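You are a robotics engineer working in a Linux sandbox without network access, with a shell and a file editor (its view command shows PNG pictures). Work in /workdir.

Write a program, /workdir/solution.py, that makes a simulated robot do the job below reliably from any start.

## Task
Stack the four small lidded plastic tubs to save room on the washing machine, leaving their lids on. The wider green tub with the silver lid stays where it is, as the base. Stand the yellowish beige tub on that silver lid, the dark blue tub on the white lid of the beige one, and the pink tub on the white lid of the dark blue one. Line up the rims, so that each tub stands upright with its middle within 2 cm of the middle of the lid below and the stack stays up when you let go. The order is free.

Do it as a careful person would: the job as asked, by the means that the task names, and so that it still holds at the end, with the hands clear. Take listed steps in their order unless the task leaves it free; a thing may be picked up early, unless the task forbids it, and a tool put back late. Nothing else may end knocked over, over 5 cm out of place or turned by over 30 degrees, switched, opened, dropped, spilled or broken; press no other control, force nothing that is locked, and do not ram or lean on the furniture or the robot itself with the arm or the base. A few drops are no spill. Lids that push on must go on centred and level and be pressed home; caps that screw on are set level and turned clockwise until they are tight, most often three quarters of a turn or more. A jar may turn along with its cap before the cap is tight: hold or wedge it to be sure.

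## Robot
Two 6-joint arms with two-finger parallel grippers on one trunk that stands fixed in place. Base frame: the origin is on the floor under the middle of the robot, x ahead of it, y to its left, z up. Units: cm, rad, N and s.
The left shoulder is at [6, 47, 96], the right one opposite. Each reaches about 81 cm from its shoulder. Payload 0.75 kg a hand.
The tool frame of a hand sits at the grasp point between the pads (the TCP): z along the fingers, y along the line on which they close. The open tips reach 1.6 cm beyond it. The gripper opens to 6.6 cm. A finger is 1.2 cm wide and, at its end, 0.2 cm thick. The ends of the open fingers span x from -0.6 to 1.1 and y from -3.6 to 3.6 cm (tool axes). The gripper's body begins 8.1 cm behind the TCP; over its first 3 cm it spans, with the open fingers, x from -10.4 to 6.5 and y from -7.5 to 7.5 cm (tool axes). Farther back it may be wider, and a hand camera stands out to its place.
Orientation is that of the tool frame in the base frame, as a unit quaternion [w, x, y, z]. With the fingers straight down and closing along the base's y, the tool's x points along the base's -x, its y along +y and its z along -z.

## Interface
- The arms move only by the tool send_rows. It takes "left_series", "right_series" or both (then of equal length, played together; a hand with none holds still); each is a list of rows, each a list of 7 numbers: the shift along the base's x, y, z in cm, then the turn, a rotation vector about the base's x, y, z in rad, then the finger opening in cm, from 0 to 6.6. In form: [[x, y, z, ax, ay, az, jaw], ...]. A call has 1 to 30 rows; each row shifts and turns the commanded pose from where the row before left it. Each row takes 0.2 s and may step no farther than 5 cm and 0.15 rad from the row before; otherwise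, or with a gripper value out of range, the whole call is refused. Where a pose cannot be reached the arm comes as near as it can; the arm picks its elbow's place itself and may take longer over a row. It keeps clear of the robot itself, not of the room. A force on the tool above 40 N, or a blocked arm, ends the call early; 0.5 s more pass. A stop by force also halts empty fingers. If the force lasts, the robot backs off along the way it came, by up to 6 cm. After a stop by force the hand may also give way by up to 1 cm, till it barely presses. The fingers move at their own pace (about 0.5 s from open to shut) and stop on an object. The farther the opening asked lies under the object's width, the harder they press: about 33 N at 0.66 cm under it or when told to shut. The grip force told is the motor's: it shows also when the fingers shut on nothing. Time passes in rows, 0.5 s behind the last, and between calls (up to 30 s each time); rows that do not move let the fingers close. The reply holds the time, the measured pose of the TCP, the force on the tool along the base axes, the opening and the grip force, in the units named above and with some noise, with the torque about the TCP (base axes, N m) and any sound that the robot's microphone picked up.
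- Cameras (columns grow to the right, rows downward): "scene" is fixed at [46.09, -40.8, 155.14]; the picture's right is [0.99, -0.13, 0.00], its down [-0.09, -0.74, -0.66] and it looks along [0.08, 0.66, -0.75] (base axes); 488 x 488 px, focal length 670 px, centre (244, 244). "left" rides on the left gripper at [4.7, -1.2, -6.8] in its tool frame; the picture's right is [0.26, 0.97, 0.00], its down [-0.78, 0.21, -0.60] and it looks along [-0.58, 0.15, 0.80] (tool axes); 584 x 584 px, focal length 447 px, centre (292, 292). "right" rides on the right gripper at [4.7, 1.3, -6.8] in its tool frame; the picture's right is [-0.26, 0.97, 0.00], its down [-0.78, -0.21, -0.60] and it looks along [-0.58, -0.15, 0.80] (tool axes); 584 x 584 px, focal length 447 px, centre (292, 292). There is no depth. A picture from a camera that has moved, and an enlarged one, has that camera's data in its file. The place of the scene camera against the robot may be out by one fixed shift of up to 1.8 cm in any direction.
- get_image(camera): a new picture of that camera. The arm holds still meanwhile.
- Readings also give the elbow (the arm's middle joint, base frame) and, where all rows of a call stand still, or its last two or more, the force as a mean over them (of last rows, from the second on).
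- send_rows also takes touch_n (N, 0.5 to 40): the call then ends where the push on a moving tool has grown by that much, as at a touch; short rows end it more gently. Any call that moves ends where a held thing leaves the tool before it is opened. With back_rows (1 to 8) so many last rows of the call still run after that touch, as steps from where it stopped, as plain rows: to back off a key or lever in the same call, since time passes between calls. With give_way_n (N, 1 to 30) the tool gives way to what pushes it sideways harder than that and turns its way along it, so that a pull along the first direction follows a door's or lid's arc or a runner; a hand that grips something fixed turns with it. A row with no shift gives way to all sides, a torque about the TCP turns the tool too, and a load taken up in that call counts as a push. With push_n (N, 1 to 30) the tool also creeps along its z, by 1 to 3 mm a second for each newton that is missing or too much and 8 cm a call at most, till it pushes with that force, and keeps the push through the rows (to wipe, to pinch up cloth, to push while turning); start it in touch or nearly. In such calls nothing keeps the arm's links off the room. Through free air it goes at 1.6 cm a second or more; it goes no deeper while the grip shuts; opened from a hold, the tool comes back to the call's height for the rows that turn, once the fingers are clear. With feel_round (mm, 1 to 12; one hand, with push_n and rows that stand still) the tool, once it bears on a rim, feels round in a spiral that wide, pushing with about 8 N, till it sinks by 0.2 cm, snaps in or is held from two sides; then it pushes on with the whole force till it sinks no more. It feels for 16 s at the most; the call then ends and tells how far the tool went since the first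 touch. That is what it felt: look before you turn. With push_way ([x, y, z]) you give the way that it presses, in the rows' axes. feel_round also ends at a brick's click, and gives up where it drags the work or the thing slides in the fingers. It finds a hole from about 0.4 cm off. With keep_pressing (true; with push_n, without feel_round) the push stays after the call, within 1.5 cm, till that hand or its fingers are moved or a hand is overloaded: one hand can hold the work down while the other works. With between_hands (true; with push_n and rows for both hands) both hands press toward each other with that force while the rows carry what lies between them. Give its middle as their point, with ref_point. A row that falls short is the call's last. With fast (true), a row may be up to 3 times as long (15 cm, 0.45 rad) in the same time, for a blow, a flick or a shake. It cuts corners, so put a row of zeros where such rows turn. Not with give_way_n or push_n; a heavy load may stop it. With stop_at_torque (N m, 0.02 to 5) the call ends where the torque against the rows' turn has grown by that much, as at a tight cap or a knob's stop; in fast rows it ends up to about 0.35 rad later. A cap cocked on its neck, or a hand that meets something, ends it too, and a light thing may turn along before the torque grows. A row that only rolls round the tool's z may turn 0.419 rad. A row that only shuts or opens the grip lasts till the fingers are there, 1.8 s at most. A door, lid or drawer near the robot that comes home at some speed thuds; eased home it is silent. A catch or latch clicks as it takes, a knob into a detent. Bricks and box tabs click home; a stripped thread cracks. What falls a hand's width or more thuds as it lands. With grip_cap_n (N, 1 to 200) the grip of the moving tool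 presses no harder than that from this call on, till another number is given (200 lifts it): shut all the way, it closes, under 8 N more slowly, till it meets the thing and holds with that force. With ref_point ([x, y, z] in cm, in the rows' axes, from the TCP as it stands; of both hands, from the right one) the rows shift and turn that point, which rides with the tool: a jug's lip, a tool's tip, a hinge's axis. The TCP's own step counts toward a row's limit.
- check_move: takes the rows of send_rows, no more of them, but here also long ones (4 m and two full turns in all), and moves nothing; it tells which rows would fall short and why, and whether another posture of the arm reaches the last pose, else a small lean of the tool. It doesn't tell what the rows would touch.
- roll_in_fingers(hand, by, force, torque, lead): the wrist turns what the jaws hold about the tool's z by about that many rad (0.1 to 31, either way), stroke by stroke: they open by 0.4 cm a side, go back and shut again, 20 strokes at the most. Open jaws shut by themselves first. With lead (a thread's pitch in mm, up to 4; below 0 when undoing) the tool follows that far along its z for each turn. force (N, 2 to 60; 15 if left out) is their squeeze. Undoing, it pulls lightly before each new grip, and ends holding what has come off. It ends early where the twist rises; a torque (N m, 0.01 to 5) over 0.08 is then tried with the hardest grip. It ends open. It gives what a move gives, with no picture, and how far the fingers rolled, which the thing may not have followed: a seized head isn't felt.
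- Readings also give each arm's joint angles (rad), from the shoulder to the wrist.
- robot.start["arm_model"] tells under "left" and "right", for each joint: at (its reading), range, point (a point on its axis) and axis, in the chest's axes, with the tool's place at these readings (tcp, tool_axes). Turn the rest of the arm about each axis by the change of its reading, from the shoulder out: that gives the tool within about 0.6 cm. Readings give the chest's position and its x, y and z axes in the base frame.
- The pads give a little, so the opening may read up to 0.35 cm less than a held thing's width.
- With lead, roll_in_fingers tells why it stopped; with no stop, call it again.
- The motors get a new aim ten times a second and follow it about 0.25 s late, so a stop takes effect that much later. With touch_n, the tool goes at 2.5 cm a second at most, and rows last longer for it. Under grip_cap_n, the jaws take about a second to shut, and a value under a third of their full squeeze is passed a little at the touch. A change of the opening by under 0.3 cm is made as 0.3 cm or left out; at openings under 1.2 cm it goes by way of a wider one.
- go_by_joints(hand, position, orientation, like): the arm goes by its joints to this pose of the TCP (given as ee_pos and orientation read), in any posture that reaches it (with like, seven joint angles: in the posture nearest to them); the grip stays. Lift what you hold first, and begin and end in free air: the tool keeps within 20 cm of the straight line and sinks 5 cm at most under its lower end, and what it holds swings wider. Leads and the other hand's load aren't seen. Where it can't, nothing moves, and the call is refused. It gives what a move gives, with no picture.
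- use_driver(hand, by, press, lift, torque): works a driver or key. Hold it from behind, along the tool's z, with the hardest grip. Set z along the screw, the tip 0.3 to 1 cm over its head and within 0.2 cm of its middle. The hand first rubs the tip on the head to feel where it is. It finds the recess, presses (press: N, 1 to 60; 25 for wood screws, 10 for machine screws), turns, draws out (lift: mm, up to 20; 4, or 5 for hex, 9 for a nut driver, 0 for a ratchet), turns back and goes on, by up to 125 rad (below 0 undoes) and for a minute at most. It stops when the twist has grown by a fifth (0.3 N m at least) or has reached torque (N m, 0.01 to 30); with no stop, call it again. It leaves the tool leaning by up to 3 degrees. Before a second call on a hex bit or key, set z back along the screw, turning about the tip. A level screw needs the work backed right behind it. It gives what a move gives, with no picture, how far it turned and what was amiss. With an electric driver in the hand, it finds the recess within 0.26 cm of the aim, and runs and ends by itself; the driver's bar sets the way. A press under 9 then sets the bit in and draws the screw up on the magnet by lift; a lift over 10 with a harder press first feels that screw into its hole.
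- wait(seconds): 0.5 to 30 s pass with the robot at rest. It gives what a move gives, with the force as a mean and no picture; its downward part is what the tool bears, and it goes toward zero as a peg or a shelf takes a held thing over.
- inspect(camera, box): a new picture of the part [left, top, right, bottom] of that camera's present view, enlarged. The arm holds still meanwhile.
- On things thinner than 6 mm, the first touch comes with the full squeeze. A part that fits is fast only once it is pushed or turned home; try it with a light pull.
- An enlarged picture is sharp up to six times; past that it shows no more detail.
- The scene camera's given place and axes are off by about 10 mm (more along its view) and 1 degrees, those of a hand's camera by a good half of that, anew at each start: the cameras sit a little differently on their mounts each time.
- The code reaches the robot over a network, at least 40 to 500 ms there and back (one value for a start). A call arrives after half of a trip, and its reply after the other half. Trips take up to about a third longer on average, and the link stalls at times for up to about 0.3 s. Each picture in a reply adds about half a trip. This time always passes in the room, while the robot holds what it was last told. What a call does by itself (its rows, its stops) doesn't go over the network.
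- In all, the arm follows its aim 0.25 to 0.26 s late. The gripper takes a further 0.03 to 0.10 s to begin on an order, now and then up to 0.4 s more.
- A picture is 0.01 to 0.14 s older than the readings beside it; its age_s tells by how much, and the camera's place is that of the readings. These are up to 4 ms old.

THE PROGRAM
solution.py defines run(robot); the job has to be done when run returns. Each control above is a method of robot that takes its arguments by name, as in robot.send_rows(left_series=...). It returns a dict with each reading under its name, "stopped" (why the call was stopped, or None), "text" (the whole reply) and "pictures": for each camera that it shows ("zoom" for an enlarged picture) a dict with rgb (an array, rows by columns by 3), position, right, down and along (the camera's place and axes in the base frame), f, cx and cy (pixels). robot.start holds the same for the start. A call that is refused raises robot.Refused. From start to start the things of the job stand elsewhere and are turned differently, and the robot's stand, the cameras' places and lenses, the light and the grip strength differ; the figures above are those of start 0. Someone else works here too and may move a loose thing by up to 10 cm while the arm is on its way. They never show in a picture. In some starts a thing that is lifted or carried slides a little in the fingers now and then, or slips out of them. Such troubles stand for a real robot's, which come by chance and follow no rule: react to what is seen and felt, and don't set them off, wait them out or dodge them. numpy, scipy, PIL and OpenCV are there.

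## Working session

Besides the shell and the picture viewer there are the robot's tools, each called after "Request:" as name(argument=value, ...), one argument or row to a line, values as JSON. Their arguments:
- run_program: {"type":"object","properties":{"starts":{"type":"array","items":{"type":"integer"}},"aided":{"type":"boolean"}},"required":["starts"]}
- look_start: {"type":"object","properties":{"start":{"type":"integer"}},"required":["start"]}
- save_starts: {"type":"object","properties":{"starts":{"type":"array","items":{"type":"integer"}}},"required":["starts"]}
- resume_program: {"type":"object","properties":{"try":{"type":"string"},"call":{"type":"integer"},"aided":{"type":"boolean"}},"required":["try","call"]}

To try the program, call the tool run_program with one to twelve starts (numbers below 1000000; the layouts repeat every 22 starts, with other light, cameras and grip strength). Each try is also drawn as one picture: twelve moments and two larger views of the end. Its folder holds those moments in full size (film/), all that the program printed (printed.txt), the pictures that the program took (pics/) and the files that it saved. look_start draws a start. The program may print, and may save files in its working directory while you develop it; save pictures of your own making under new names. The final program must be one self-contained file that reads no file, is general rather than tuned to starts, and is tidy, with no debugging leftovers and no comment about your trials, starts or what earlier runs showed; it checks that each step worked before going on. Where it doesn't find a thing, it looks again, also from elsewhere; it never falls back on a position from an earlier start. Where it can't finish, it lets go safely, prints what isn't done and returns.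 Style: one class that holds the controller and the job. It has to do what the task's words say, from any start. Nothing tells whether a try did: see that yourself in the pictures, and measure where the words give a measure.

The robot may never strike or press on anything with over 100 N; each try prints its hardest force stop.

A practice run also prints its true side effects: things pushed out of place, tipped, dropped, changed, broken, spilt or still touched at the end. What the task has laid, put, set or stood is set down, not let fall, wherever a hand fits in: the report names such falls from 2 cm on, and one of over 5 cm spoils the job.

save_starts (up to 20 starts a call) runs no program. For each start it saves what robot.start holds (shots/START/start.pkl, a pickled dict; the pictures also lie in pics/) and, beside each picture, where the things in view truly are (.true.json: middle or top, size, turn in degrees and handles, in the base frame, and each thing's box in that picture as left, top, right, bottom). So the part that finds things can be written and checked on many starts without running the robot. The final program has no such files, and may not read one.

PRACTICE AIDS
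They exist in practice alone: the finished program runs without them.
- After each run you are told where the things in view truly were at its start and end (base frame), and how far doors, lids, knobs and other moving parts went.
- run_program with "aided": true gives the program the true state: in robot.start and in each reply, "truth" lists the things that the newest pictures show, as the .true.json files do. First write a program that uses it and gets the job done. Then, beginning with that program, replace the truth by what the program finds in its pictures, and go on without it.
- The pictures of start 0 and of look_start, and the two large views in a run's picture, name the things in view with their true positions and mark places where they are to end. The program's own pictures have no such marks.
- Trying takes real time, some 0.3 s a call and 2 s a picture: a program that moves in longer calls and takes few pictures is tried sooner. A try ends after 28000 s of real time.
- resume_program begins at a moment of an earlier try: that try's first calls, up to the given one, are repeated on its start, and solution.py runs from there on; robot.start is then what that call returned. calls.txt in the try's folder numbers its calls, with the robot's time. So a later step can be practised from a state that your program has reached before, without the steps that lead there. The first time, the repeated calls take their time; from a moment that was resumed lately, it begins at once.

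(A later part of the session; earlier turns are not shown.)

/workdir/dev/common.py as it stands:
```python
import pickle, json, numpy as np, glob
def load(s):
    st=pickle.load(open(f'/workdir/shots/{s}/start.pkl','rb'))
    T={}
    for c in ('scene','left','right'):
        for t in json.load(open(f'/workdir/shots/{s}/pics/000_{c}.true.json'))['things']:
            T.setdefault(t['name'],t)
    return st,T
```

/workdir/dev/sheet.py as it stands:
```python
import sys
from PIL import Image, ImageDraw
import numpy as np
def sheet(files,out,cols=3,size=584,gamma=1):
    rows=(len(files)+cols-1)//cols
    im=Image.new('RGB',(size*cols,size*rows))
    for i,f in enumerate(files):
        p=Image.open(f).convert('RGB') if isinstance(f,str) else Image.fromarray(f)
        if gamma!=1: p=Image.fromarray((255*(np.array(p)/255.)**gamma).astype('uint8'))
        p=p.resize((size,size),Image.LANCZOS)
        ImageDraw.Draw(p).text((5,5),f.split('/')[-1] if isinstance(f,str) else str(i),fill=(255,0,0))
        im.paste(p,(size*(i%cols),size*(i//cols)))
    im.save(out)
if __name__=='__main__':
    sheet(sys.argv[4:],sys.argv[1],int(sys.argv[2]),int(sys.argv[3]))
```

Request:
run_program(
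  starts=[10,32,54],
  aided=true,
)

```text
start 10: the program ran to its end; ended at 143 s after 134 calls; force stops 0; side effects: none; picture: runs/004_start10/film.png
truly, at the start (base frame, cm): body butter jar middle [55.3, -10.0, 87.5], turned 90.0 degrees; clay mask lid middle [57.3, 3.0, 89.8], turned 90.0 degrees; night cream jar middle [55.3, 16.0, 87.0], turned 90.0 degrees; body butter lid middle [55.3, -10.0, 90.8], turned 90.0 degrees; sugar scrub jar middle [45.3, -2.0, 87.0], turned 90.0 degrees; night cream lid middle [55.3, 16.0, 89.8], turned 90.0 degrees; dosing cup middle [44.9, -23.0, 88.5], turned 90.0 degrees; sugar scrub lid middle [45.3, -2.0, 89.8], turned 90.0 degrees; washing machine power button middle [42.0, -20.0, 76.0], slid to -0.0 (shut 0.0, open 0.2); washing machine program dial middle [41.2, -4.5, 77.6], turned to -0.0 degrees (shut 0.0, open 315.0); tumble dryer start button middle [40.0, 32.5, 76.0], slid to -0.0 (shut 0.0, open 0.2); washing machine soap drawer middle [50.3, 13.6, 77.0], slid to 0.0 (shut 0.0, open 20.0); clay mask jar middle [57.3, 3.0, 87.0], turned 90.0 degrees; washing machine start button middle [42.0, -30.5, 76.0], slid to -0.0 (shut 0.0, open 0.2); tumble dryer power button middle [40.0, 43.0, 76.0], slid to -0.0 (shut 0.0, open 0.2); jug of liquid wash middle [64.9, -23.0, 91.5], turned -90.0 degrees
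truly, at the end (base frame, cm): body butter jar middle [55.3, -10.0, 87.5], turned 90.0 degrees; clay mask lid middle [57.3, 3.0, 89.8], turned 90.0 degrees; night cream jar middle [55.3, 16.0, 87.0], turned 90.0 degrees; body butter lid middle [55.3, -10.0, 90.8], turned 90.0 degrees; sugar scrub jar middle [45.3, -2.0, 87.0], turned 90.0 degrees; night cream lid middle [55.3, 16.0, 89.8], turned 90.0 degrees; dosing cup middle [44.9, -23.0, 88.5], turned 90.0 degrees; sugar scrub lid middle [45.3, -2.0, 89.8], turned 90.0 degrees; washing machine power button middle [42.0, -20.0, 76.0], slid to -0.0 (shut 0.0, open 0.2); washing machine start button middle [42.0, -30.5, 76.0], slid to -0.0 (shut 0.0, open 0.2); jug of liquid wash middle [64.9, -23.0, 91.5], turned -90.0 degrees; washing machine program dial middle [41.2, -4.5, 77.6], turned to -0.0 degrees (shut 0.0, open 315.0); clay mask jar middle [57.3, 3.0, 87.0], turned 90.0 degrees
truly, parts that move: washing machine power button slides from 0 (shut) to 2 (open) mm: -0 at the start, -0 to -0 on the way, -0 at the end; washing machine program dial turns from 0 (shut) to 315 (open) degrees: -0 at the start, -0 to -0 on the way, -0 at the end; tumble dryer start button slides from 0 (shut) to 2 (open) mm: -0 at the start, -0 to -0 on the way, -0 at the end; washing machine soap drawer slides from 0 (shut) to 200 (open) mm: 0 at the start, 0 to 0 on the way, 0 at the end; washing machine start button slides from 0 (shut) to 2 (open) mm: -0 at the start, -0 to -0 on the way, -0 at the end; tumble dryer power button slides from 0 (shut) to 2 (open) mm: -0 at the start, -0 to -0 on the way, -0 at the end; limescale remover spray trigger turns from 0 (shut) to 20 (open) degrees: -0 at the start, -0 to -0 on the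 way, -0 at the end; glass cleaner spray trigger turns from 0 (shut) to 20 (open) degrees: -0 at the start, -0 to -0 on the way, -0 at the end
-0.39 -0.38 -0.13] rot [-0.12  0.86  0.36] F [-14.8, -9.2, -2.0] w 6.6 0.0 stop None []
beige30_8 right t 110.9 cmd [ 52.1  -12.4   96.43] err [-0.52 -0.52 -0.18] rot [-0.24  0.97  0.2 ] F [-15.2, -11.1, -0.9] w 6.6 0.2 stop None []
beige30_6.5 right t 112.7 cmd [ 52.7  -11.95  95.13] err [-0.47 -0.5  -0.17] rot [-0.16  0.99  0.33] F [-15.7, -12.5, -1.1] w 6.6 0.1 stop None []
beige30_11 right t 114.6 cmd [ 50.9  -13.3   99.03] err [ 0.08  0.04 -1.91] rot [-0.63  1.95  0.42] F [17.6, 14.7, 0.7] w 6.6 0.1 stop None []
beige30_16 right t 116.5 cmd [ 48.9  -14.8  103.36] err [ 0.21  0.27 -1.76] rot [-0.51  1.61  0.43] F [16.8, 13.1, 1.5] w 6.6 0.1 stop None []
beige45_16 right t 118.7 cmd [ 46.25 -16.79 100.81] err [-0.05  0.04 -1.31] rot [-0.54  1.82  0.76] F [14.3, 11.8, 1.5] w 6.6 0.1 stop None []
beige45_11 right t 120.7 cmd [ 49.08 -14.67  97.28] err [-0.42 -0.43 -0.31] rot [0.13 0.9  0.52] F [-11.8, -9.2, 0.6] w 6.6 0.0 stop None []
beige45_8 right t 122.4 cmd [ 50.78 -13.4   95.16] err [-0.5  -0.51 -0.28] rot [0.09 1.   0.53] F [-13.4, -8.9, 0.9] w 6.6 0.0 stop None []
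beige45_6.5 right t 124.2 cmd [ 51.62 -12.76  94.1 ] err [-0.49 -0.54 -0.38] rot [0.09 1.   0.53] F [-12.0, -8.6, 1.2] w 6.6 0.0 stop None []
beige45_11 right t 126.1 cmd [ 49.08 -14.67  97.28] err [ 0.11  0.02 -1.59] rot [-0.38  1.6   0.57] F [15.4, 9.2, -3.6] w 6.6 0.1 stop None []
beige45_16 right t 128.2 cmd [ 46.25 -16.79 100.81] err [ 0.09  0.18 -1.23] rot [-0.28  1.37  0.82] F [15.1, 10.5, -1.6] w 6.6 0.1 stop None []
 right t 130.2 cmd [ 45.57  -8.43 105.47] err [-0.17 -0.49 -0.39] rot [-0.02  1.03  0.3 ] F [-10.4, -11.5, -1.9] w 6.6 0.0 stop None []
green_16 right t 131.7 cmd [ 47.91  -6.15 103.18] err [-0.15 -0.43 -0.41] rot [-0.15  0.92  0.38] F [-11.4, -12.5, -1.6] w 6.6 0.2 stop None []
green_12 right t 133.8 cmd [ 50.26  -3.86 100.88] err [-0.12 -0.47 -0.37] rot [-0.16  1.09  0.27] F [-13.7, -12.2, -0.6] w 6.6 0.1 stop None []
green_8 right t 135.7 cmd [52.61 -1.57 98.59] err [-0.08 -0.46 -0.35] rot [-0.05  0.96  0.43] F [-14.8, -15.0, -0.2] w 6.6 0.0 stop None []
green_12 right t 137.7 cmd [ 50.26  -3.86 100.88] err [ 0.14 -0.05 -2.19] rot [-1.16  2.06  0.37] F [17.7, 15.3, -1.0] w 6.6 0.0 stop None []
green_18 right t 139.6 cmd [ 46.74  -7.29 104.32] err [ 0.24  0.26 -1.68] rot [-0.63  1.56  0.53] F [13.1, 13.8, -0.6] w 6.6 0.0 stop None []
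 right t 143.2 cmd [ 31.73 -23.72 110.  ] err [ 0.26  0.27 -0.88] rot [-0.8   0.69  0.23] F [-0.9, 1.3, -8.1] w 6.6 0.1 stop None []

start 32: the program ran to its end; ended at 116 s after 134 calls; force stops 0; side effects: none; picture: runs/004_start32/film.png
truly, at the start (base frame, cm): body butter jar middle [55.3, -10.0, 87.5], turned 90.0 degrees; clay mask lid middle [57.3, 3.0, 89.8], turned 90.0 degrees; night cream jar middle [55.3, 16.0, 87.0], turned 90.0 degrees; body butter lid middle [55.3, -10.0, 90.8], turned 90.0 degrees; sugar scrub jar middle [45.3, -2.0, 87.0], turned 90.0 degrees; night cream lid middle [55.3, 16.0, 89.8], turned 90.0 degrees; sugar scrub lid middle [45.3, -2.0, 89.8], turned 90.0 degrees; washing machine program dial middle [41.2, -4.5, 77.6], turned to -0.0 degrees (shut 0.0, open 315.0); clay mask jar middle [57.3, 3.0, 87.0], turned 90.0 degrees; washing machine soap drawer middle [50.3, 13.6, 77.0], slid to 0.0 (shut 0.0, open 20.0); tumble dryer start button middle [40.0, 32.5, 76.0], slid to -0.0 (shut 0.0, open 0.2)
truly, at the end (base frame, cm): body butter jar middle [55.3, -10.0, 87.5], turned 90.0 degrees; clay mask lid middle [57.3, 3.0, 89.8], turned 90.0 degrees; night cream jar middle [55.3, 16.0, 87.0], turned 90.0 degrees; body butter lid middle [55.3, -10.0, 90.8], turned 90.0 degrees; sugar scrub jar middle [45.3, -2.0, 87.0], turned 90.0 degrees; night cream lid middle [55.3, 16.0, 89.8], turned 90.0 degrees; sugar scrub lid middle [45.3, -2.0, 89.8], turned 90.0 degrees; washing machine soap drawer middle [50.3, 13.6, 77.0], slid to 0.0 (shut 0.0, open 20.0); clay mask jar middle [57.3, 3.0, 87.0], turned 90.0 degrees; washing machine program dial middle [41.2, -4.5, 77.6], turned to -0.0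 degrees (shut 0.0, open 315.0)
truly, parts that move: washing machine program dial turns from 0 (shut) to 315 (open) degrees: -0 at the start, -0 to -0 on the way, -0 at the end; washing machine soap drawer slides from 0 (shut) to 200 (open) mm: 0 at the start, 0 to 0 on the way, 0 at the end; tumble dryer start button slides from 0 (shut) to 2 (open) mm: -0 at the start, -0 to -0 on the way, -0 at the end; tumble dryer power button slides from 0 (shut) to 2 (open) mm: -0 at the start, -0 to -0 on the way, -0 at the end; glass cleaner spray trigger turns from 0 (shut) to 20 (open) degrees: -0 at the start, -0 to -0 on the way, -0 at the end; limescale remover spray trigger turns from 0 (shut) to 20 (open) degrees: -0 at the start, -0 to -0 on the way, -0 at the end; tumble dryer program dial turns from 0 (shut) to 315 (open) degrees: -0 at the start, -0 to -0 on the way, -0 at the end; washing machine start button slides from 0 (shut) to 2 (open) mm: -0 at the start, -0 to -0 on the way, -0 at the end
.45 -0.27 -0.37] rot [-0.92  0.04 -0.32] F [-14.5, -12.6, -2.3] w 6.6 0.1 stop None []
beige30_8 right t 88.0 cmd [ 52.1  -12.4   96.43] err [-0.46 -0.3  -0.37] rot [-0.92  0.04 -0.32] F [-15.6, -11.6, -1.5] w 6.6 0.1 stop None []
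beige30_6.5 right t 89.2 cmd [ 52.7  -11.95  95.13] err [-0.37 -0.23 -0.36] rot [-0.92  0.04 -0.32] F [-15.1, -12.9, -1.4] w 6.6 0.1 stop None []
beige30_11 right t 90.7 cmd [ 50.9  -13.3   99.03] err [ 0.16  0.13 -2.07] rot [-1.53  0.83 -0.4 ] F [17.5, 14.0, -0.7] w 6.6 0.1 stop None []
beige30_16 right t 92.2 cmd [ 48.9  -14.8  103.36] err [ 0.26  0.17 -1.7 ] rot [-1.46  0.62 -0.42] F [16.7, 13.1, 2.3] w 6.6 0.1 stop None []
beige45_16 right t 93.9 cmd [ 46.25 -16.79 100.81] err [-0.06  0.   -1.37] rot [-1.33  1.32 -0.41] F [13.0, 11.8, 0.6] w 6.6 0.1 stop None []
beige45_11 right t 95.4 cmd [ 49.08 -14.67  97.28] err [-0.56 -0.42 -0.32] rot [-0.6   0.41 -0.51] F [-11.7, -9.7, 0.6] w 6.6 0.0 stop None []
beige45_8 right t 96.6 cmd [ 50.78 -13.4   95.16] err [-0.48 -0.4  -0.33] rot [-0.6   0.41 -0.51] F [-11.4, -9.8, 0.7] w 6.6 0.0 stop None []
beige45_6.5 right t 97.9 cmd [ 51.62 -12.76  94.1 ] err [-0.39 -0.37 -0.33] rot [-0.67  0.5  -0.39] F [-11.8, -9.6, 1.1] w 6.6 0.1 stop None []
beige45_11 right t 99.3 cmd [ 49.08 -14.67  97.28] err [ 0.17  0.11 -1.7 ] rot [-1.11  1.01 -0.37] F [14.3, 11.2, -4.3] w 6.6 0.1 stop None []
beige45_16 right t 101.0 cmd [ 46.25 -16.79 100.81] err [ 0.32  0.23 -1.46] rot [-1.07  1.02 -0.47] F [14.0, 10.3, -2.4] w 6.6 0.1 stop None []
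 right t 102.6 cmd [ 45.57  -8.43 105.47] err [-0.1  -0.51 -0.42] rot [-0.58  0.26 -0.67] F [-11.1, -11.1, -2.0] w 6.6 0.1 stop None []
green_16 right t 103.9 cmd [ 47.91  -6.15 103.18] err [-0.2  -0.41 -0.5 ] rot [-0.63  0.24 -0.57] F [-11.6, -11.8, -0.9] w 6.6 0.0 stop None []
green_12 right t 105.3 cmd [ 50.26  -3.86 100.88] err [-0.17 -0.42 -0.5 ] rot [-0.63  0.24 -0.57] F [-13.2, -13.9, 0.9] w 6.6 0.2 stop None []
green_8 right t 106.8 cmd [52.61 -1.57 98.59] err [-0.08 -0.39 -0.58] rot [-0.43  0.04 -0.52] F [-15.8, -14.0, -2.7] w 6.6 0.1 stop None []
green_12 right t 108.2 cmd [ 50.26  -3.86 100.88] err [ 0.27  0.02 -2.39] rot [-1.54  1.14 -0.59] F [16.3, 15.5, -2.1] w 6.6 0.0 stop None []
green_18 right t 109.7 cmd [ 46.74  -7.29 104.32] err [ 0.29  0.19 -1.91] rot [-1.2   0.83 -0.48] F [12.9, 14.5, -1.9] w 6.6 0.1 stop None []
 right t 115.7 cmd [ 33.77 -78.72 110.  ] err [0.06 0.26 0.  ] rot [ 0.23 -0.69 -0.13] F [-12.5, 15.6, -11.2] w 6.6 0.1 stop None []

start 54: the program ran to its end; ended at 132 s after 134 calls; force stops 0; side effects: none; picture: runs/004_start54/film.png
truly, at the start (base frame, cm): body butter jar middle [55.3, -10.0, 87.5], turned 90.0 degrees; clay mask lid middle [57.3, 3.0, 89.8], turned 90.0 degrees; night cream jar middle [55.3, 16.0, 87.0], turned 90.0 degrees; body butter lid middle [55.3, -10.0, 90.8], turned 90.0 degrees; sugar scrub jar middle [45.3, -2.0, 87.0], turned 90.0 degrees; night cream lid middle [55.3, 16.0, 89.8], turned 90.0 degrees; dosing cup middle [44.9, -23.0, 88.5], turned 90.0 degrees; sugar scrub lid middle [45.3, -2.0, 89.8], turned 90.0 degrees; washing machine program dial middle [41.2, -4.5, 77.6], turned to -0.0 degrees (shut 0.0, open 315.0); washing machine power button middle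 [42.0, -20.0, 76.0], slid to -0.0 (shut 0.0, open 0.2); washing machine start button middle [42.0, -30.5, 76.0], slid to -0.0 (shut 0.0, open 0.2); clay mask jar middle [57.3, 3.0, 87.0], turned 90.0 degrees; jug of liquid wash middle [64.9, -23.0, 91.5], turned -90.0 degrees; washing machine soap drawer middle [50.3, 13.6, 77.0], slid to 0.0 (shut 0.0, open 20.0); tumble dryer start button middle [40.0, 32.5, 76.0], slid to -0.0 (shut 0.0, open 0.2)
truly, at the end (base frame, cm): body butter jar middle [55.3, -10.0, 87.5], turned 90.0 degrees; clay mask lid middle [57.3, 3.0, 89.8], turned 90.0 degrees; night cream jar middle [55.3, 16.0, 87.0], turned 90.0 degrees; body butter lid middle [55.3, -10.0, 90.8], turned 90.0 degrees; sugar scrub jar middle [45.3, -2.0, 87.0], turned 90.0 degrees; night cream lid middle [55.3, 16.0, 89.8], turned 90.0 degrees; dosing cup middle [44.9, -23.0, 88.5], turned 90.0 degrees; sugar scrub lid middle [45.3, -2.0, 89.8], turned 90.0 degrees; washing machine power button middle [42.0, -20.0, 76.0], slid to -0.0 (shut 0.0, open 0.2); washing machine start button middle [42.0, -30.5, 76.0], slid to -0.0 (shut 0.0, open 0.2); washing machine program dial middle [41.2, -4.5, 77.6], turned to -0.0 degrees (shut 0.0, open 315.0); jug of liquid wash middle [64.9, -23.0, 91.5], turned -90.0 degrees; washing machine soap drawer middle [50.3, 13.6, 77.0], slid to 0.0 (shut 0.0, open 20.0); clay mask jar middle [57.3, 3.0, 87.0], turned 90.0 degrees
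truly, parts that move: washing machine program dial turns from 0 (shut) to 315 (open) degrees: -0 at the start, -0 to -0 on the way, -0 at the end; washing machine power button slides from 0 (shut) to 2 (open) mm: -0 at the start, -0 to -0 on the way, -0 at the end; washing machine start button slides from 0 (shut) to 2 (open) mm: -0 at the start, -0 to -0 on the way, -0 at the end; washing machine soap drawer slides from 0 (shut) to 200 (open) mm: 0 at the start, 0 to 0 on the way, 0 at the end; tumble dryer start button slides from 0 (shut) to 2 (open) mm: -0 at the start, -0 to -0 on the way, -0 at the end; tumble dryer power button slides from 0 (shut) to 2 (open) mm: -0 at the start, -0 to -0 on the way, -0 at the end; glass cleaner spray trigger turns from 0 (shut) to 20 (open) degrees: -0 at the start, -0 to -0 on the way, -0 at the end; limescale remover spray trigger turns from 0 (shut) to 20 (open) degrees: -0 at the start, -0 to -0 on the way, -0 at the end
-0.06] rot [0.23 0.98 0.34] F [-13.5, -10.6, -2.2] w 6.59 0.1 stop None []
beige30_8 right t 102.0 cmd [ 52.1  -12.4   96.43] err [-0.39 -0.32 -0.11] rot [0.14 0.98 0.17] F [-15.2, -11.7, -2.6] w 6.59 0.0 stop None []
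beige30_6.5 right t 103.6 cmd [ 52.7  -11.95  95.13] err [-0.29 -0.28 -0.17] rot [0.19 0.85 0.19] F [-15.3, -12.5, -1.6] w 6.59 0.1 stop None []
beige30_11 right t 105.4 cmd [ 50.9  -13.3   99.03] err [ 0.23  0.21 -1.86] rot [-0.31  1.79  0.39] F [17.9, 13.3, -0.9] w 6.59 0.1 stop None []
beige30_16 right t 107.2 cmd [ 48.9  -14.8  103.36] err [ 0.2   0.29 -1.62] rot [-0.34  1.78  0.5 ] F [15.7, 12.8, 0.3] w 6.59 0.1 stop None []
beige45_16 right t 109.1 cmd [ 46.25 -16.79 100.81] err [-0.02  0.12 -1.19] rot [-0.68  1.89  0.74] F [13.8, 12.4, -0.1] w 6.59 0.0 stop None []
beige45_11 right t 110.9 cmd [ 49.08 -14.67  97.28] err [-0.35 -0.31 -0.07] rot [0.09 1.   0.53] F [-12.7, -8.5, 0.4] w 6.59 0.0 stop None []
beige45_8 right t 112.5 cmd [ 50.78 -13.4   95.16] err [-0.35 -0.36 -0.09] rot [0.16 1.13 0.59] F [-13.1, -8.6, 2.0] w 6.59 0.0 stop None []
beige45_6.5 right t 114.1 cmd [ 51.62 -12.76  94.1 ] err [-0.33 -0.35 -0.15] rot [0.09 1.   0.53] F [-14.2, -9.4, 1.8] w 6.59 0.0 stop None []
beige45_11 right t 115.9 cmd [ 49.08 -14.67  97.28] err [ 0.08  0.11 -1.5 ] rot [-0.35  1.72  0.72] F [15.3, 10.6, -3.9] w 6.59 0.1 stop None []
beige45_16 right t 117.7 cmd [ 46.25 -16.79 100.81] err [ 0.03  0.17 -1.17] rot [-0.32  1.47  0.83] F [13.7, 9.7, -2.7] w 6.59 0.0 stop None []
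 right t 119.7 cmd [ 45.57  -8.43 105.47] err [-0.32 -0.57 -0.33] rot [-0.12  0.99  0.25] F [-10.6, -11.3, -3.6] w 6.59 0.1 stop None []
green_16 right t 121.0 cmd [ 47.91  -6.15 103.18] err [-0.13 -0.45 -0.37] rot [-0.24  1.16  0.39] F [-13.2, -11.3, -2.0] w 6.59 0.0 stop None []
green_12 right t 122.8 cmd [ 50.26  -3.86 100.88] err [-0.13 -0.49 -0.36] rot [-0.24  1.16  0.39] F [-13.4, -11.9, -1.2] w 6.59 0.1 stop None []
green_8 right t 124.6 cmd [52.61 -1.57 98.59] err [-0.18 -0.51 -0.41] rot [-0.15  0.92  0.38] F [-13.8, -15.3, -0.8] w 6.59 0.0 stop None []
green_12 right t 126.4 cmd [ 50.26  -3.86 100.88] err [ 0.16 -0.06 -2.32] rot [-1.25  2.13  0.48] F [16.3, 14.8, -0.9] w 6.59 0.1 stop None []
green_18 right t 128.1 cmd [ 46.74  -7.29 104.32] err [ 0.27  0.25 -1.66] rot [-0.76  1.61  0.5 ] F [14.6, 12.9, -1.5] w 6.59 0.1 stop None []
 right t 131.4 cmd [ 32.47 -22.16 110.  ] err [ 0.18  0.11 -0.96] rot [-0.57  0.57  0.46] F [-0.4, 1.7, -9.5] w 6.59 0.1 stop None []
```

```bash
cd /workdir; python3 - <<'EOF'
import sys,pickle; sys.path.insert(0,'/workdir/dev')
from sheet import sheet
L=pickle.load(open('runs/004_start10/log.pkl','rb'))
P=[(n,list(r['pictures'].values())[0]['rgb']) for n,k,r in L if n.startswith('get_image')]
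print([(i,n[10:]) for i,(n,_) in enumerate(P)])
sheet([P[i][1] for i in (0,1,2,3,15,18,21,24,29,33,50,56)],'dev/a.png',4,480)
EOF
```

```text
[(0, 'view0'), (1, 'view15'), (2, 'view30'), (3, 'view45'), (4, 'view15b'), (5, 'down'), (6, 'up'), (7, 'roll+'), (8, 'roll0'), (9, 'roll-'), (10, 'roll0'), (11, 'az+'), (12, 'az0'), (13, 'az-'), (14, 'az0'), (15, 'blue30_16'), (16, 'blue30_11'), (17, 'blue30_8'), (18, 'blue30_6.5'), (19, 'blue30_11'), (20, 'blue30_16'), (21, 'blue45_16'), (22, 'blue45_11'), (23, 'blue45_8'), (24, 'blue45_6.5'), (25, 'blue45_11'), (26, 'blue45_16'), (27, 'green_16'), (28, 'green_12'), (29, 'green_8'), (30, 'green_12'), (31, 'green_18'), (32, 'view0'), (33, 'view15'), (34, 'view30'), (35, 'view45'), (36, 'view15b'), (37, 'down'), (38, 'up'), (39, 'roll+'), (40, 'roll0'), (41, 'roll-'), (42, 'roll0'), (43, 'az+'), (44, 'az0'), (45, 'az-'), (46, 'az0'), (47, 'beige30_16'), (48, 'beige30_11'), (49, 'beige30_8'), (50, 'beige30_6.5'), (51, 'beige30_11'), (52, 'beige30_16'), (53, 'beige45_16'), (54, 'beige45_11'), (55, 'beige45_8'), (56, 'beige45_6.5'), (57, 'beige45_11'), (58, 'beige45_16'), (59, 'green_16'), (60, 'green_12'), (61, 'green_8'), (62, 'green_12'), (63, 'green_18')]
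```

View /workdir/dev/a.png

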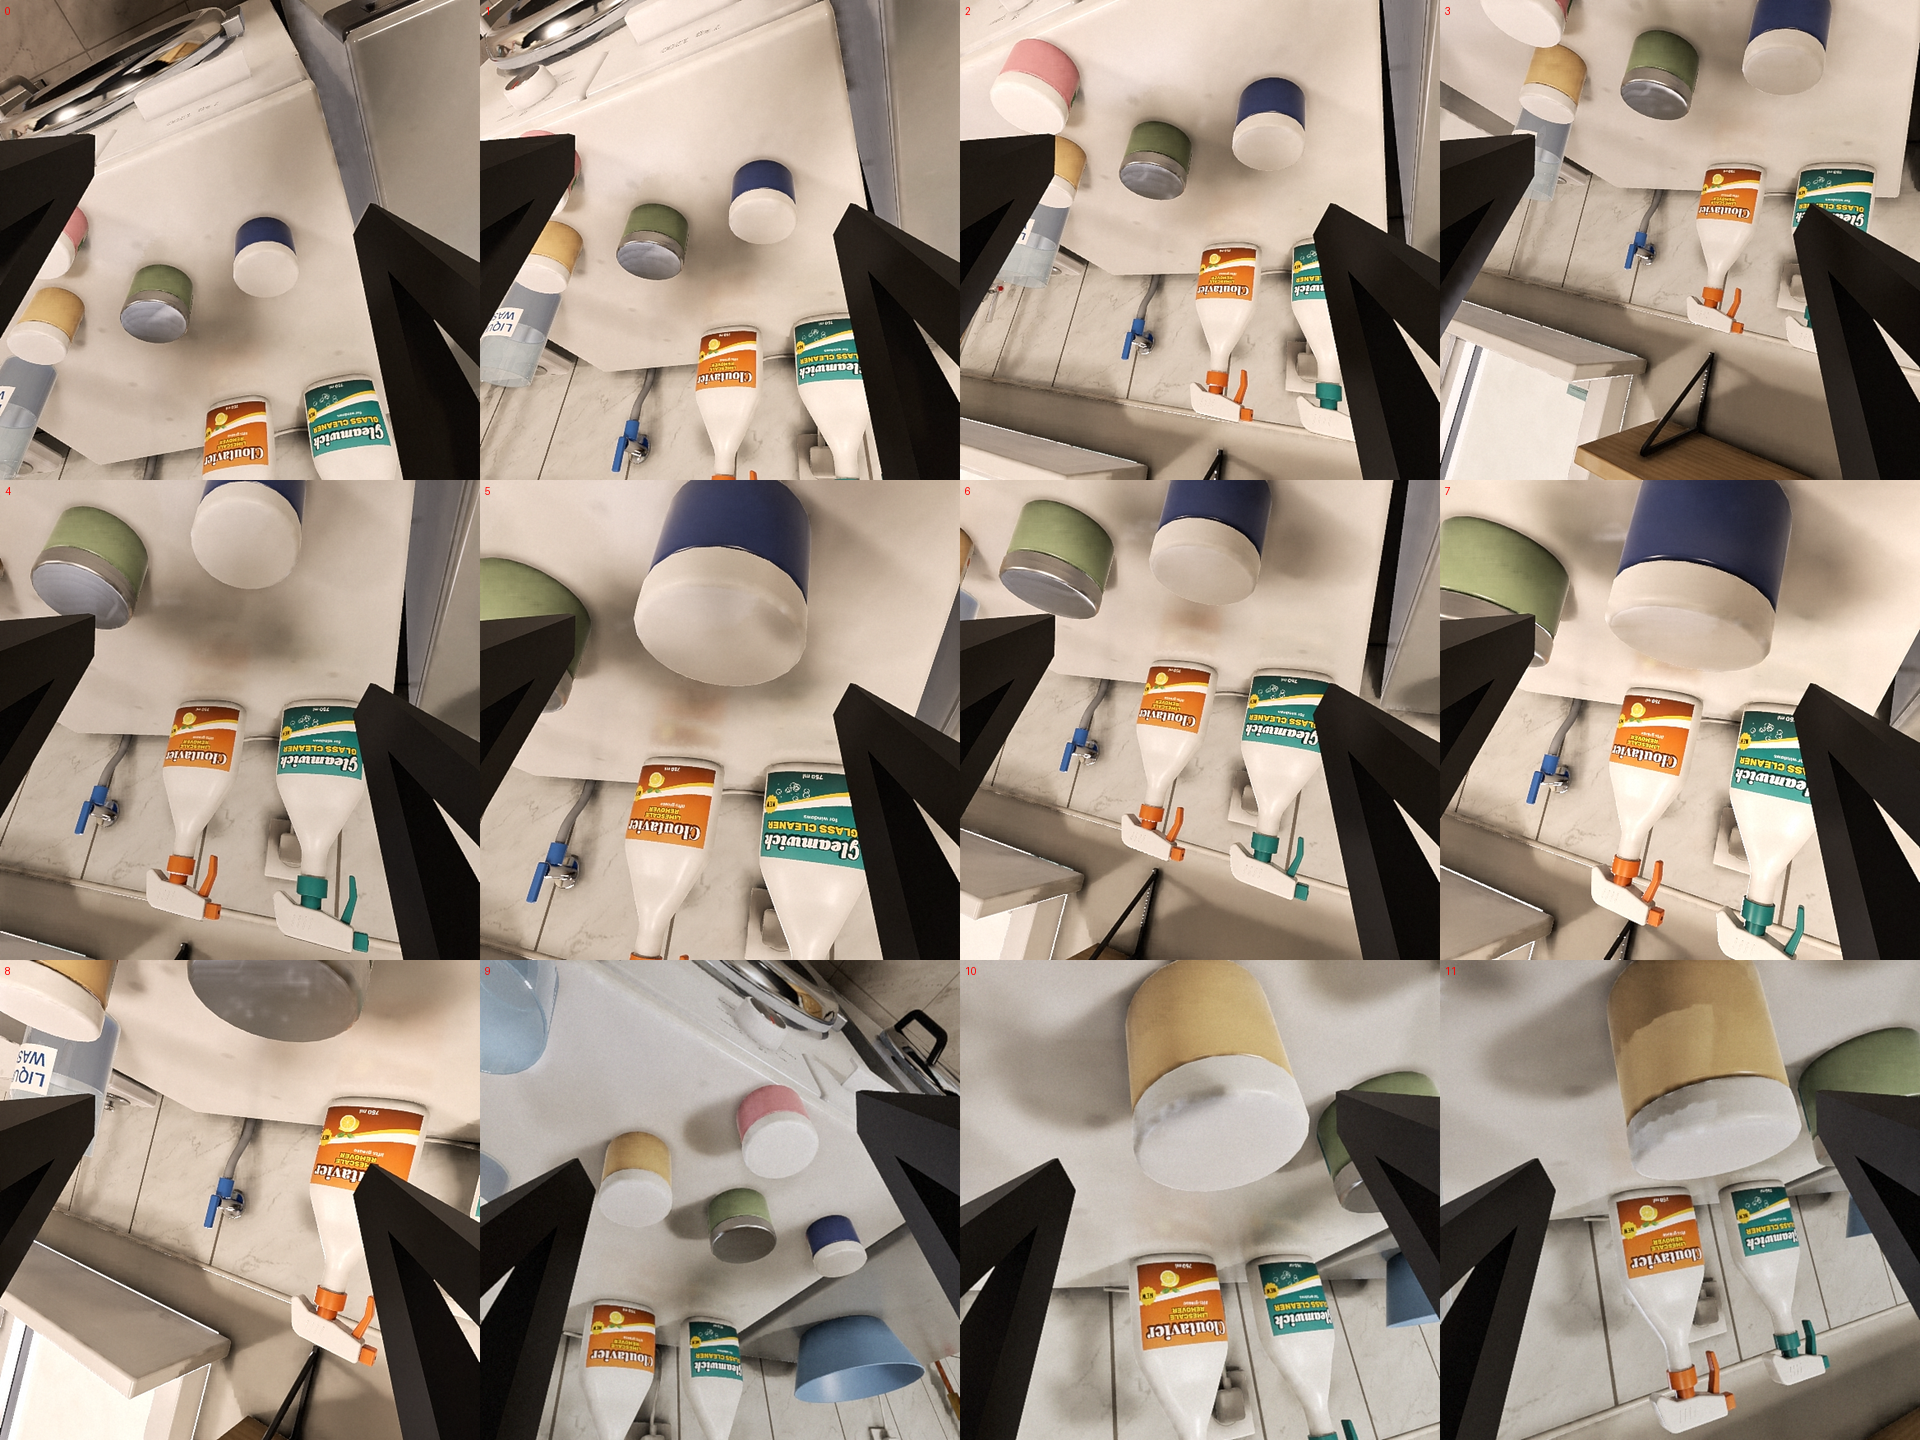

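```bash
cd /workdir; python3 - <<'EOF'
import sys,pickle; sys.path.insert(0,'/workdir/dev')
from sheet import sheet
L=pickle.load(open('runs/004_start10/log.pkl','rb'))
P=[(n,list(r['pictures'].values())[0]['rgb']) for n,k,r in L if n.startswith('get_image')]
sheet([P[24][1][0:320,160:480],P[56][1][0:320,160:480],P[15][1][0:220,0:220],P[33][1][120:320,260:460]],'dev/a.png',2,800)
EOF
```

```text
(no output)
```

View /workdir/dev/a.png

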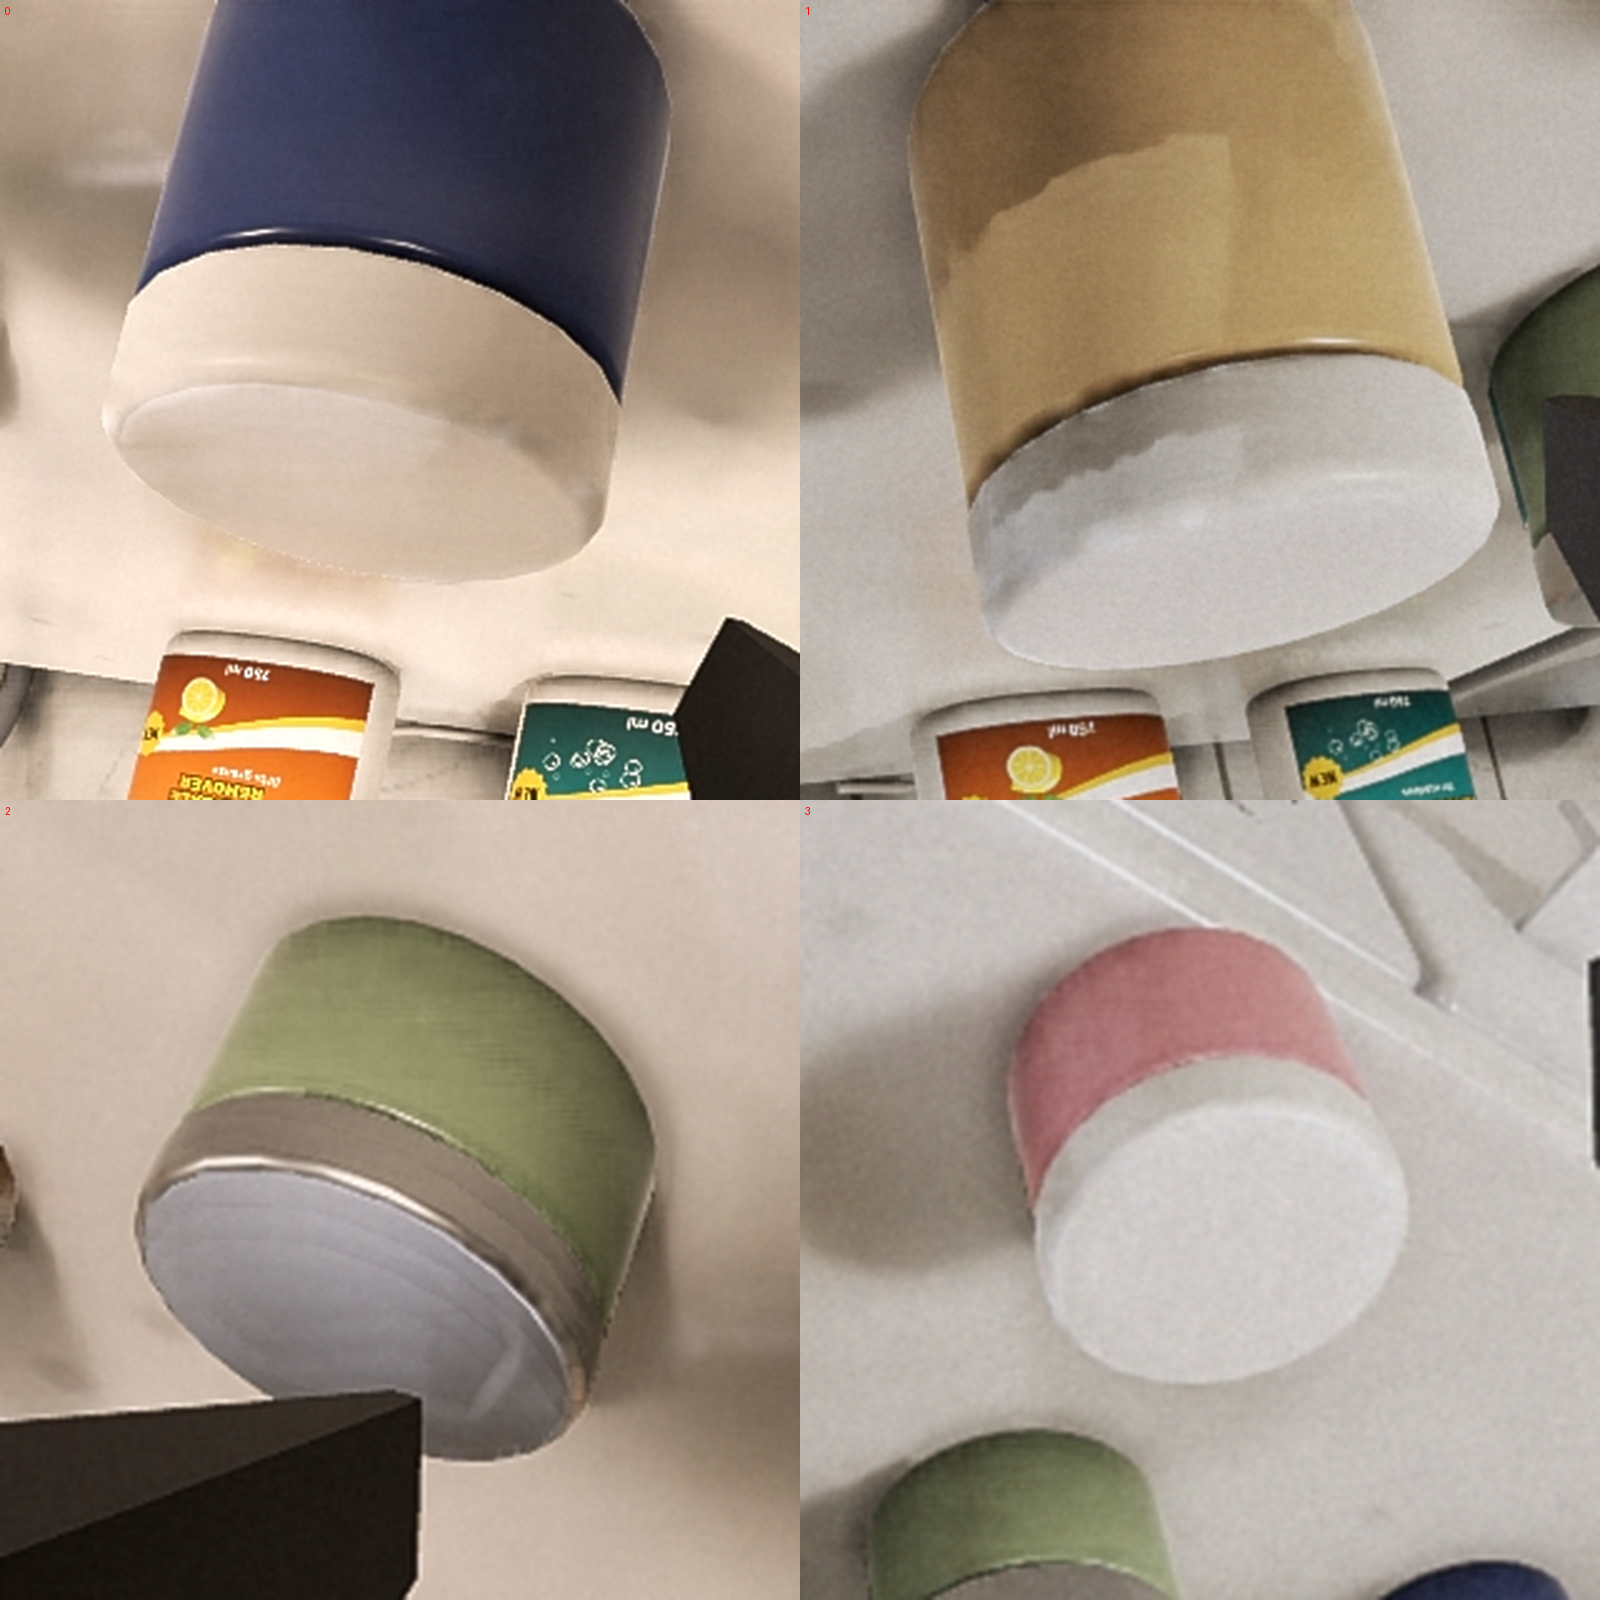

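```bash
cd /workdir; python3 -c "import matplotlib; print(matplotlib.__version__)"; python3 - <<'EOF'
import sys; sys.path.insert(0,'dev')
from common import *
import cv2
N={'green':'clay mask','beige':'body butter','blue':'night cream','pink':'sugar scrub'}
def white(rgb):
    a=rgb[::4,::4].reshape(-1,3).astype(np.float32)+4
    l=np.log(a); uv=np.c_[l[:,0]-l[:,1],l[:,2]-l[:,1]]; g=a.mean(1)
    m=(g>np.percentile(g,60))&(a.max(1)<254)&(np.hypot(*uv.T)<.3)
    return np.median(uv[m],0), np.percentile(g,80)
res={k:[] for k in N}
for s in range(40):
    st,T=load(s)
    for c in ('scene','left','right'):
        rgb=st['pictures'][c]['rgb']; w,g=white(rgb)
        tr={t['name']:t for t in json.load(open(f'shots/{s}/pics/000_{c}.true.json'))['things']}
        for k,n in N.items():
            t=tr.get(n+' jar')
            if not t or 'box' not in t: continue
            x0,y0,x1,y1=t['box']
            a=cv2.GaussianBlur(rgb,(0,0),1)[y0:y1,x0:x1].reshape(-1,3).astype(np.float32)+4
            if len(a)<300: continue
            l=np.log(a); uv=np.c_[l[:,0]-l[:,1],l[:,2]-l[:,1]]-w
            d={'green':(-.5,-.85),'beige':(.3,-.95),'blue':(-.2,.98),'pink':(.98,.2)}[k]
            p=uv@d; m=(p>np.percentile(p,60))&(p<np.percentile(p,90))
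            res[k].append((*np.median(uv[m],0),np.median(a[m].mean(1))/g,s,c))
for k,v in res.items():
    a=np.array([x[:3] for x in v]); ang=np.degrees(np.arctan2(a[:,1],a[:,0])); sat=np.hypot(a[:,0],a[:,1])
    print(k,len(a)); 
    for nm,z in (('u',a[:,0]),('v',a[:,1]),('ang',ang),('sat',sat),('lum',a[:,2])): print('   ',nm,np.round(np.percentile(z,[0,3,10,50,90,97,100]),2))
EOF
```

```text
green 80
    u [-0.11 -0.1  -0.09 -0.07 -0.01  0.01  0.03]
    v [-0.41 -0.35 -0.3  -0.27 -0.16 -0.12 -0.09]
    ang [-111.86 -110.94 -108.87 -105.04  -92.07  -84.31  -79.41]
    sat [0.09 0.12 0.16 0.28 0.31 0.36 0.41]
    lum [0.25 0.31 0.35 0.47 0.61 0.62 0.67]
beige 54
    u [0.09 0.1  0.11 0.19 0.24 0.25 0.26]
    v [-0.45 -0.45 -0.44 -0.37 -0.26 -0.19 -0.12]
    ang [-69.95 -68.62 -67.58 -61.33 -58.34 -54.68 -52.39]
    sat [0.15 0.22 0.28 0.41 0.5  0.51 0.52]
    lum [0.37 0.39 0.45 0.62 0.82 0.87 0.89]
blue 80
    u [-0.18 -0.16 -0.15 -0.12 -0.02 -0.01 -0.  ]
    v [0.02 0.03 0.08 0.44 0.49 0.51 0.52]
    ang [ 95.03  97.18  98.6  105.07 108.63 111.96 132.65]
    sat [0.02 0.03 0.08 0.45 0.51 0.53 0.54]
    lum [0.22 0.25 0.27 0.33 0.73 1.14 1.3 ]
pink 61
    u [0.09 0.09 0.18 0.32 0.38 0.43 0.48]
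    v [-0.08 -0.05 -0.02  0.02  0.04  0.05  0.06]
    ang [-35.6  -18.28  -6.46   3.62   7.94   8.84  12.  ]
    sat [0.09 0.1  0.18 0.32 0.38 0.43 0.48]
    lum [0.4  0.48 0.58 0.75 0.85 0.91 0.95]Traceback (most recent call last):
  File "<string>", line 1, in <module>
    import matplotlib; print(matplotlib.__version__)
    ^^^^^^^^^^^^^^^^^
ModuleNotFoundError: No module named 'matplotlib'
```

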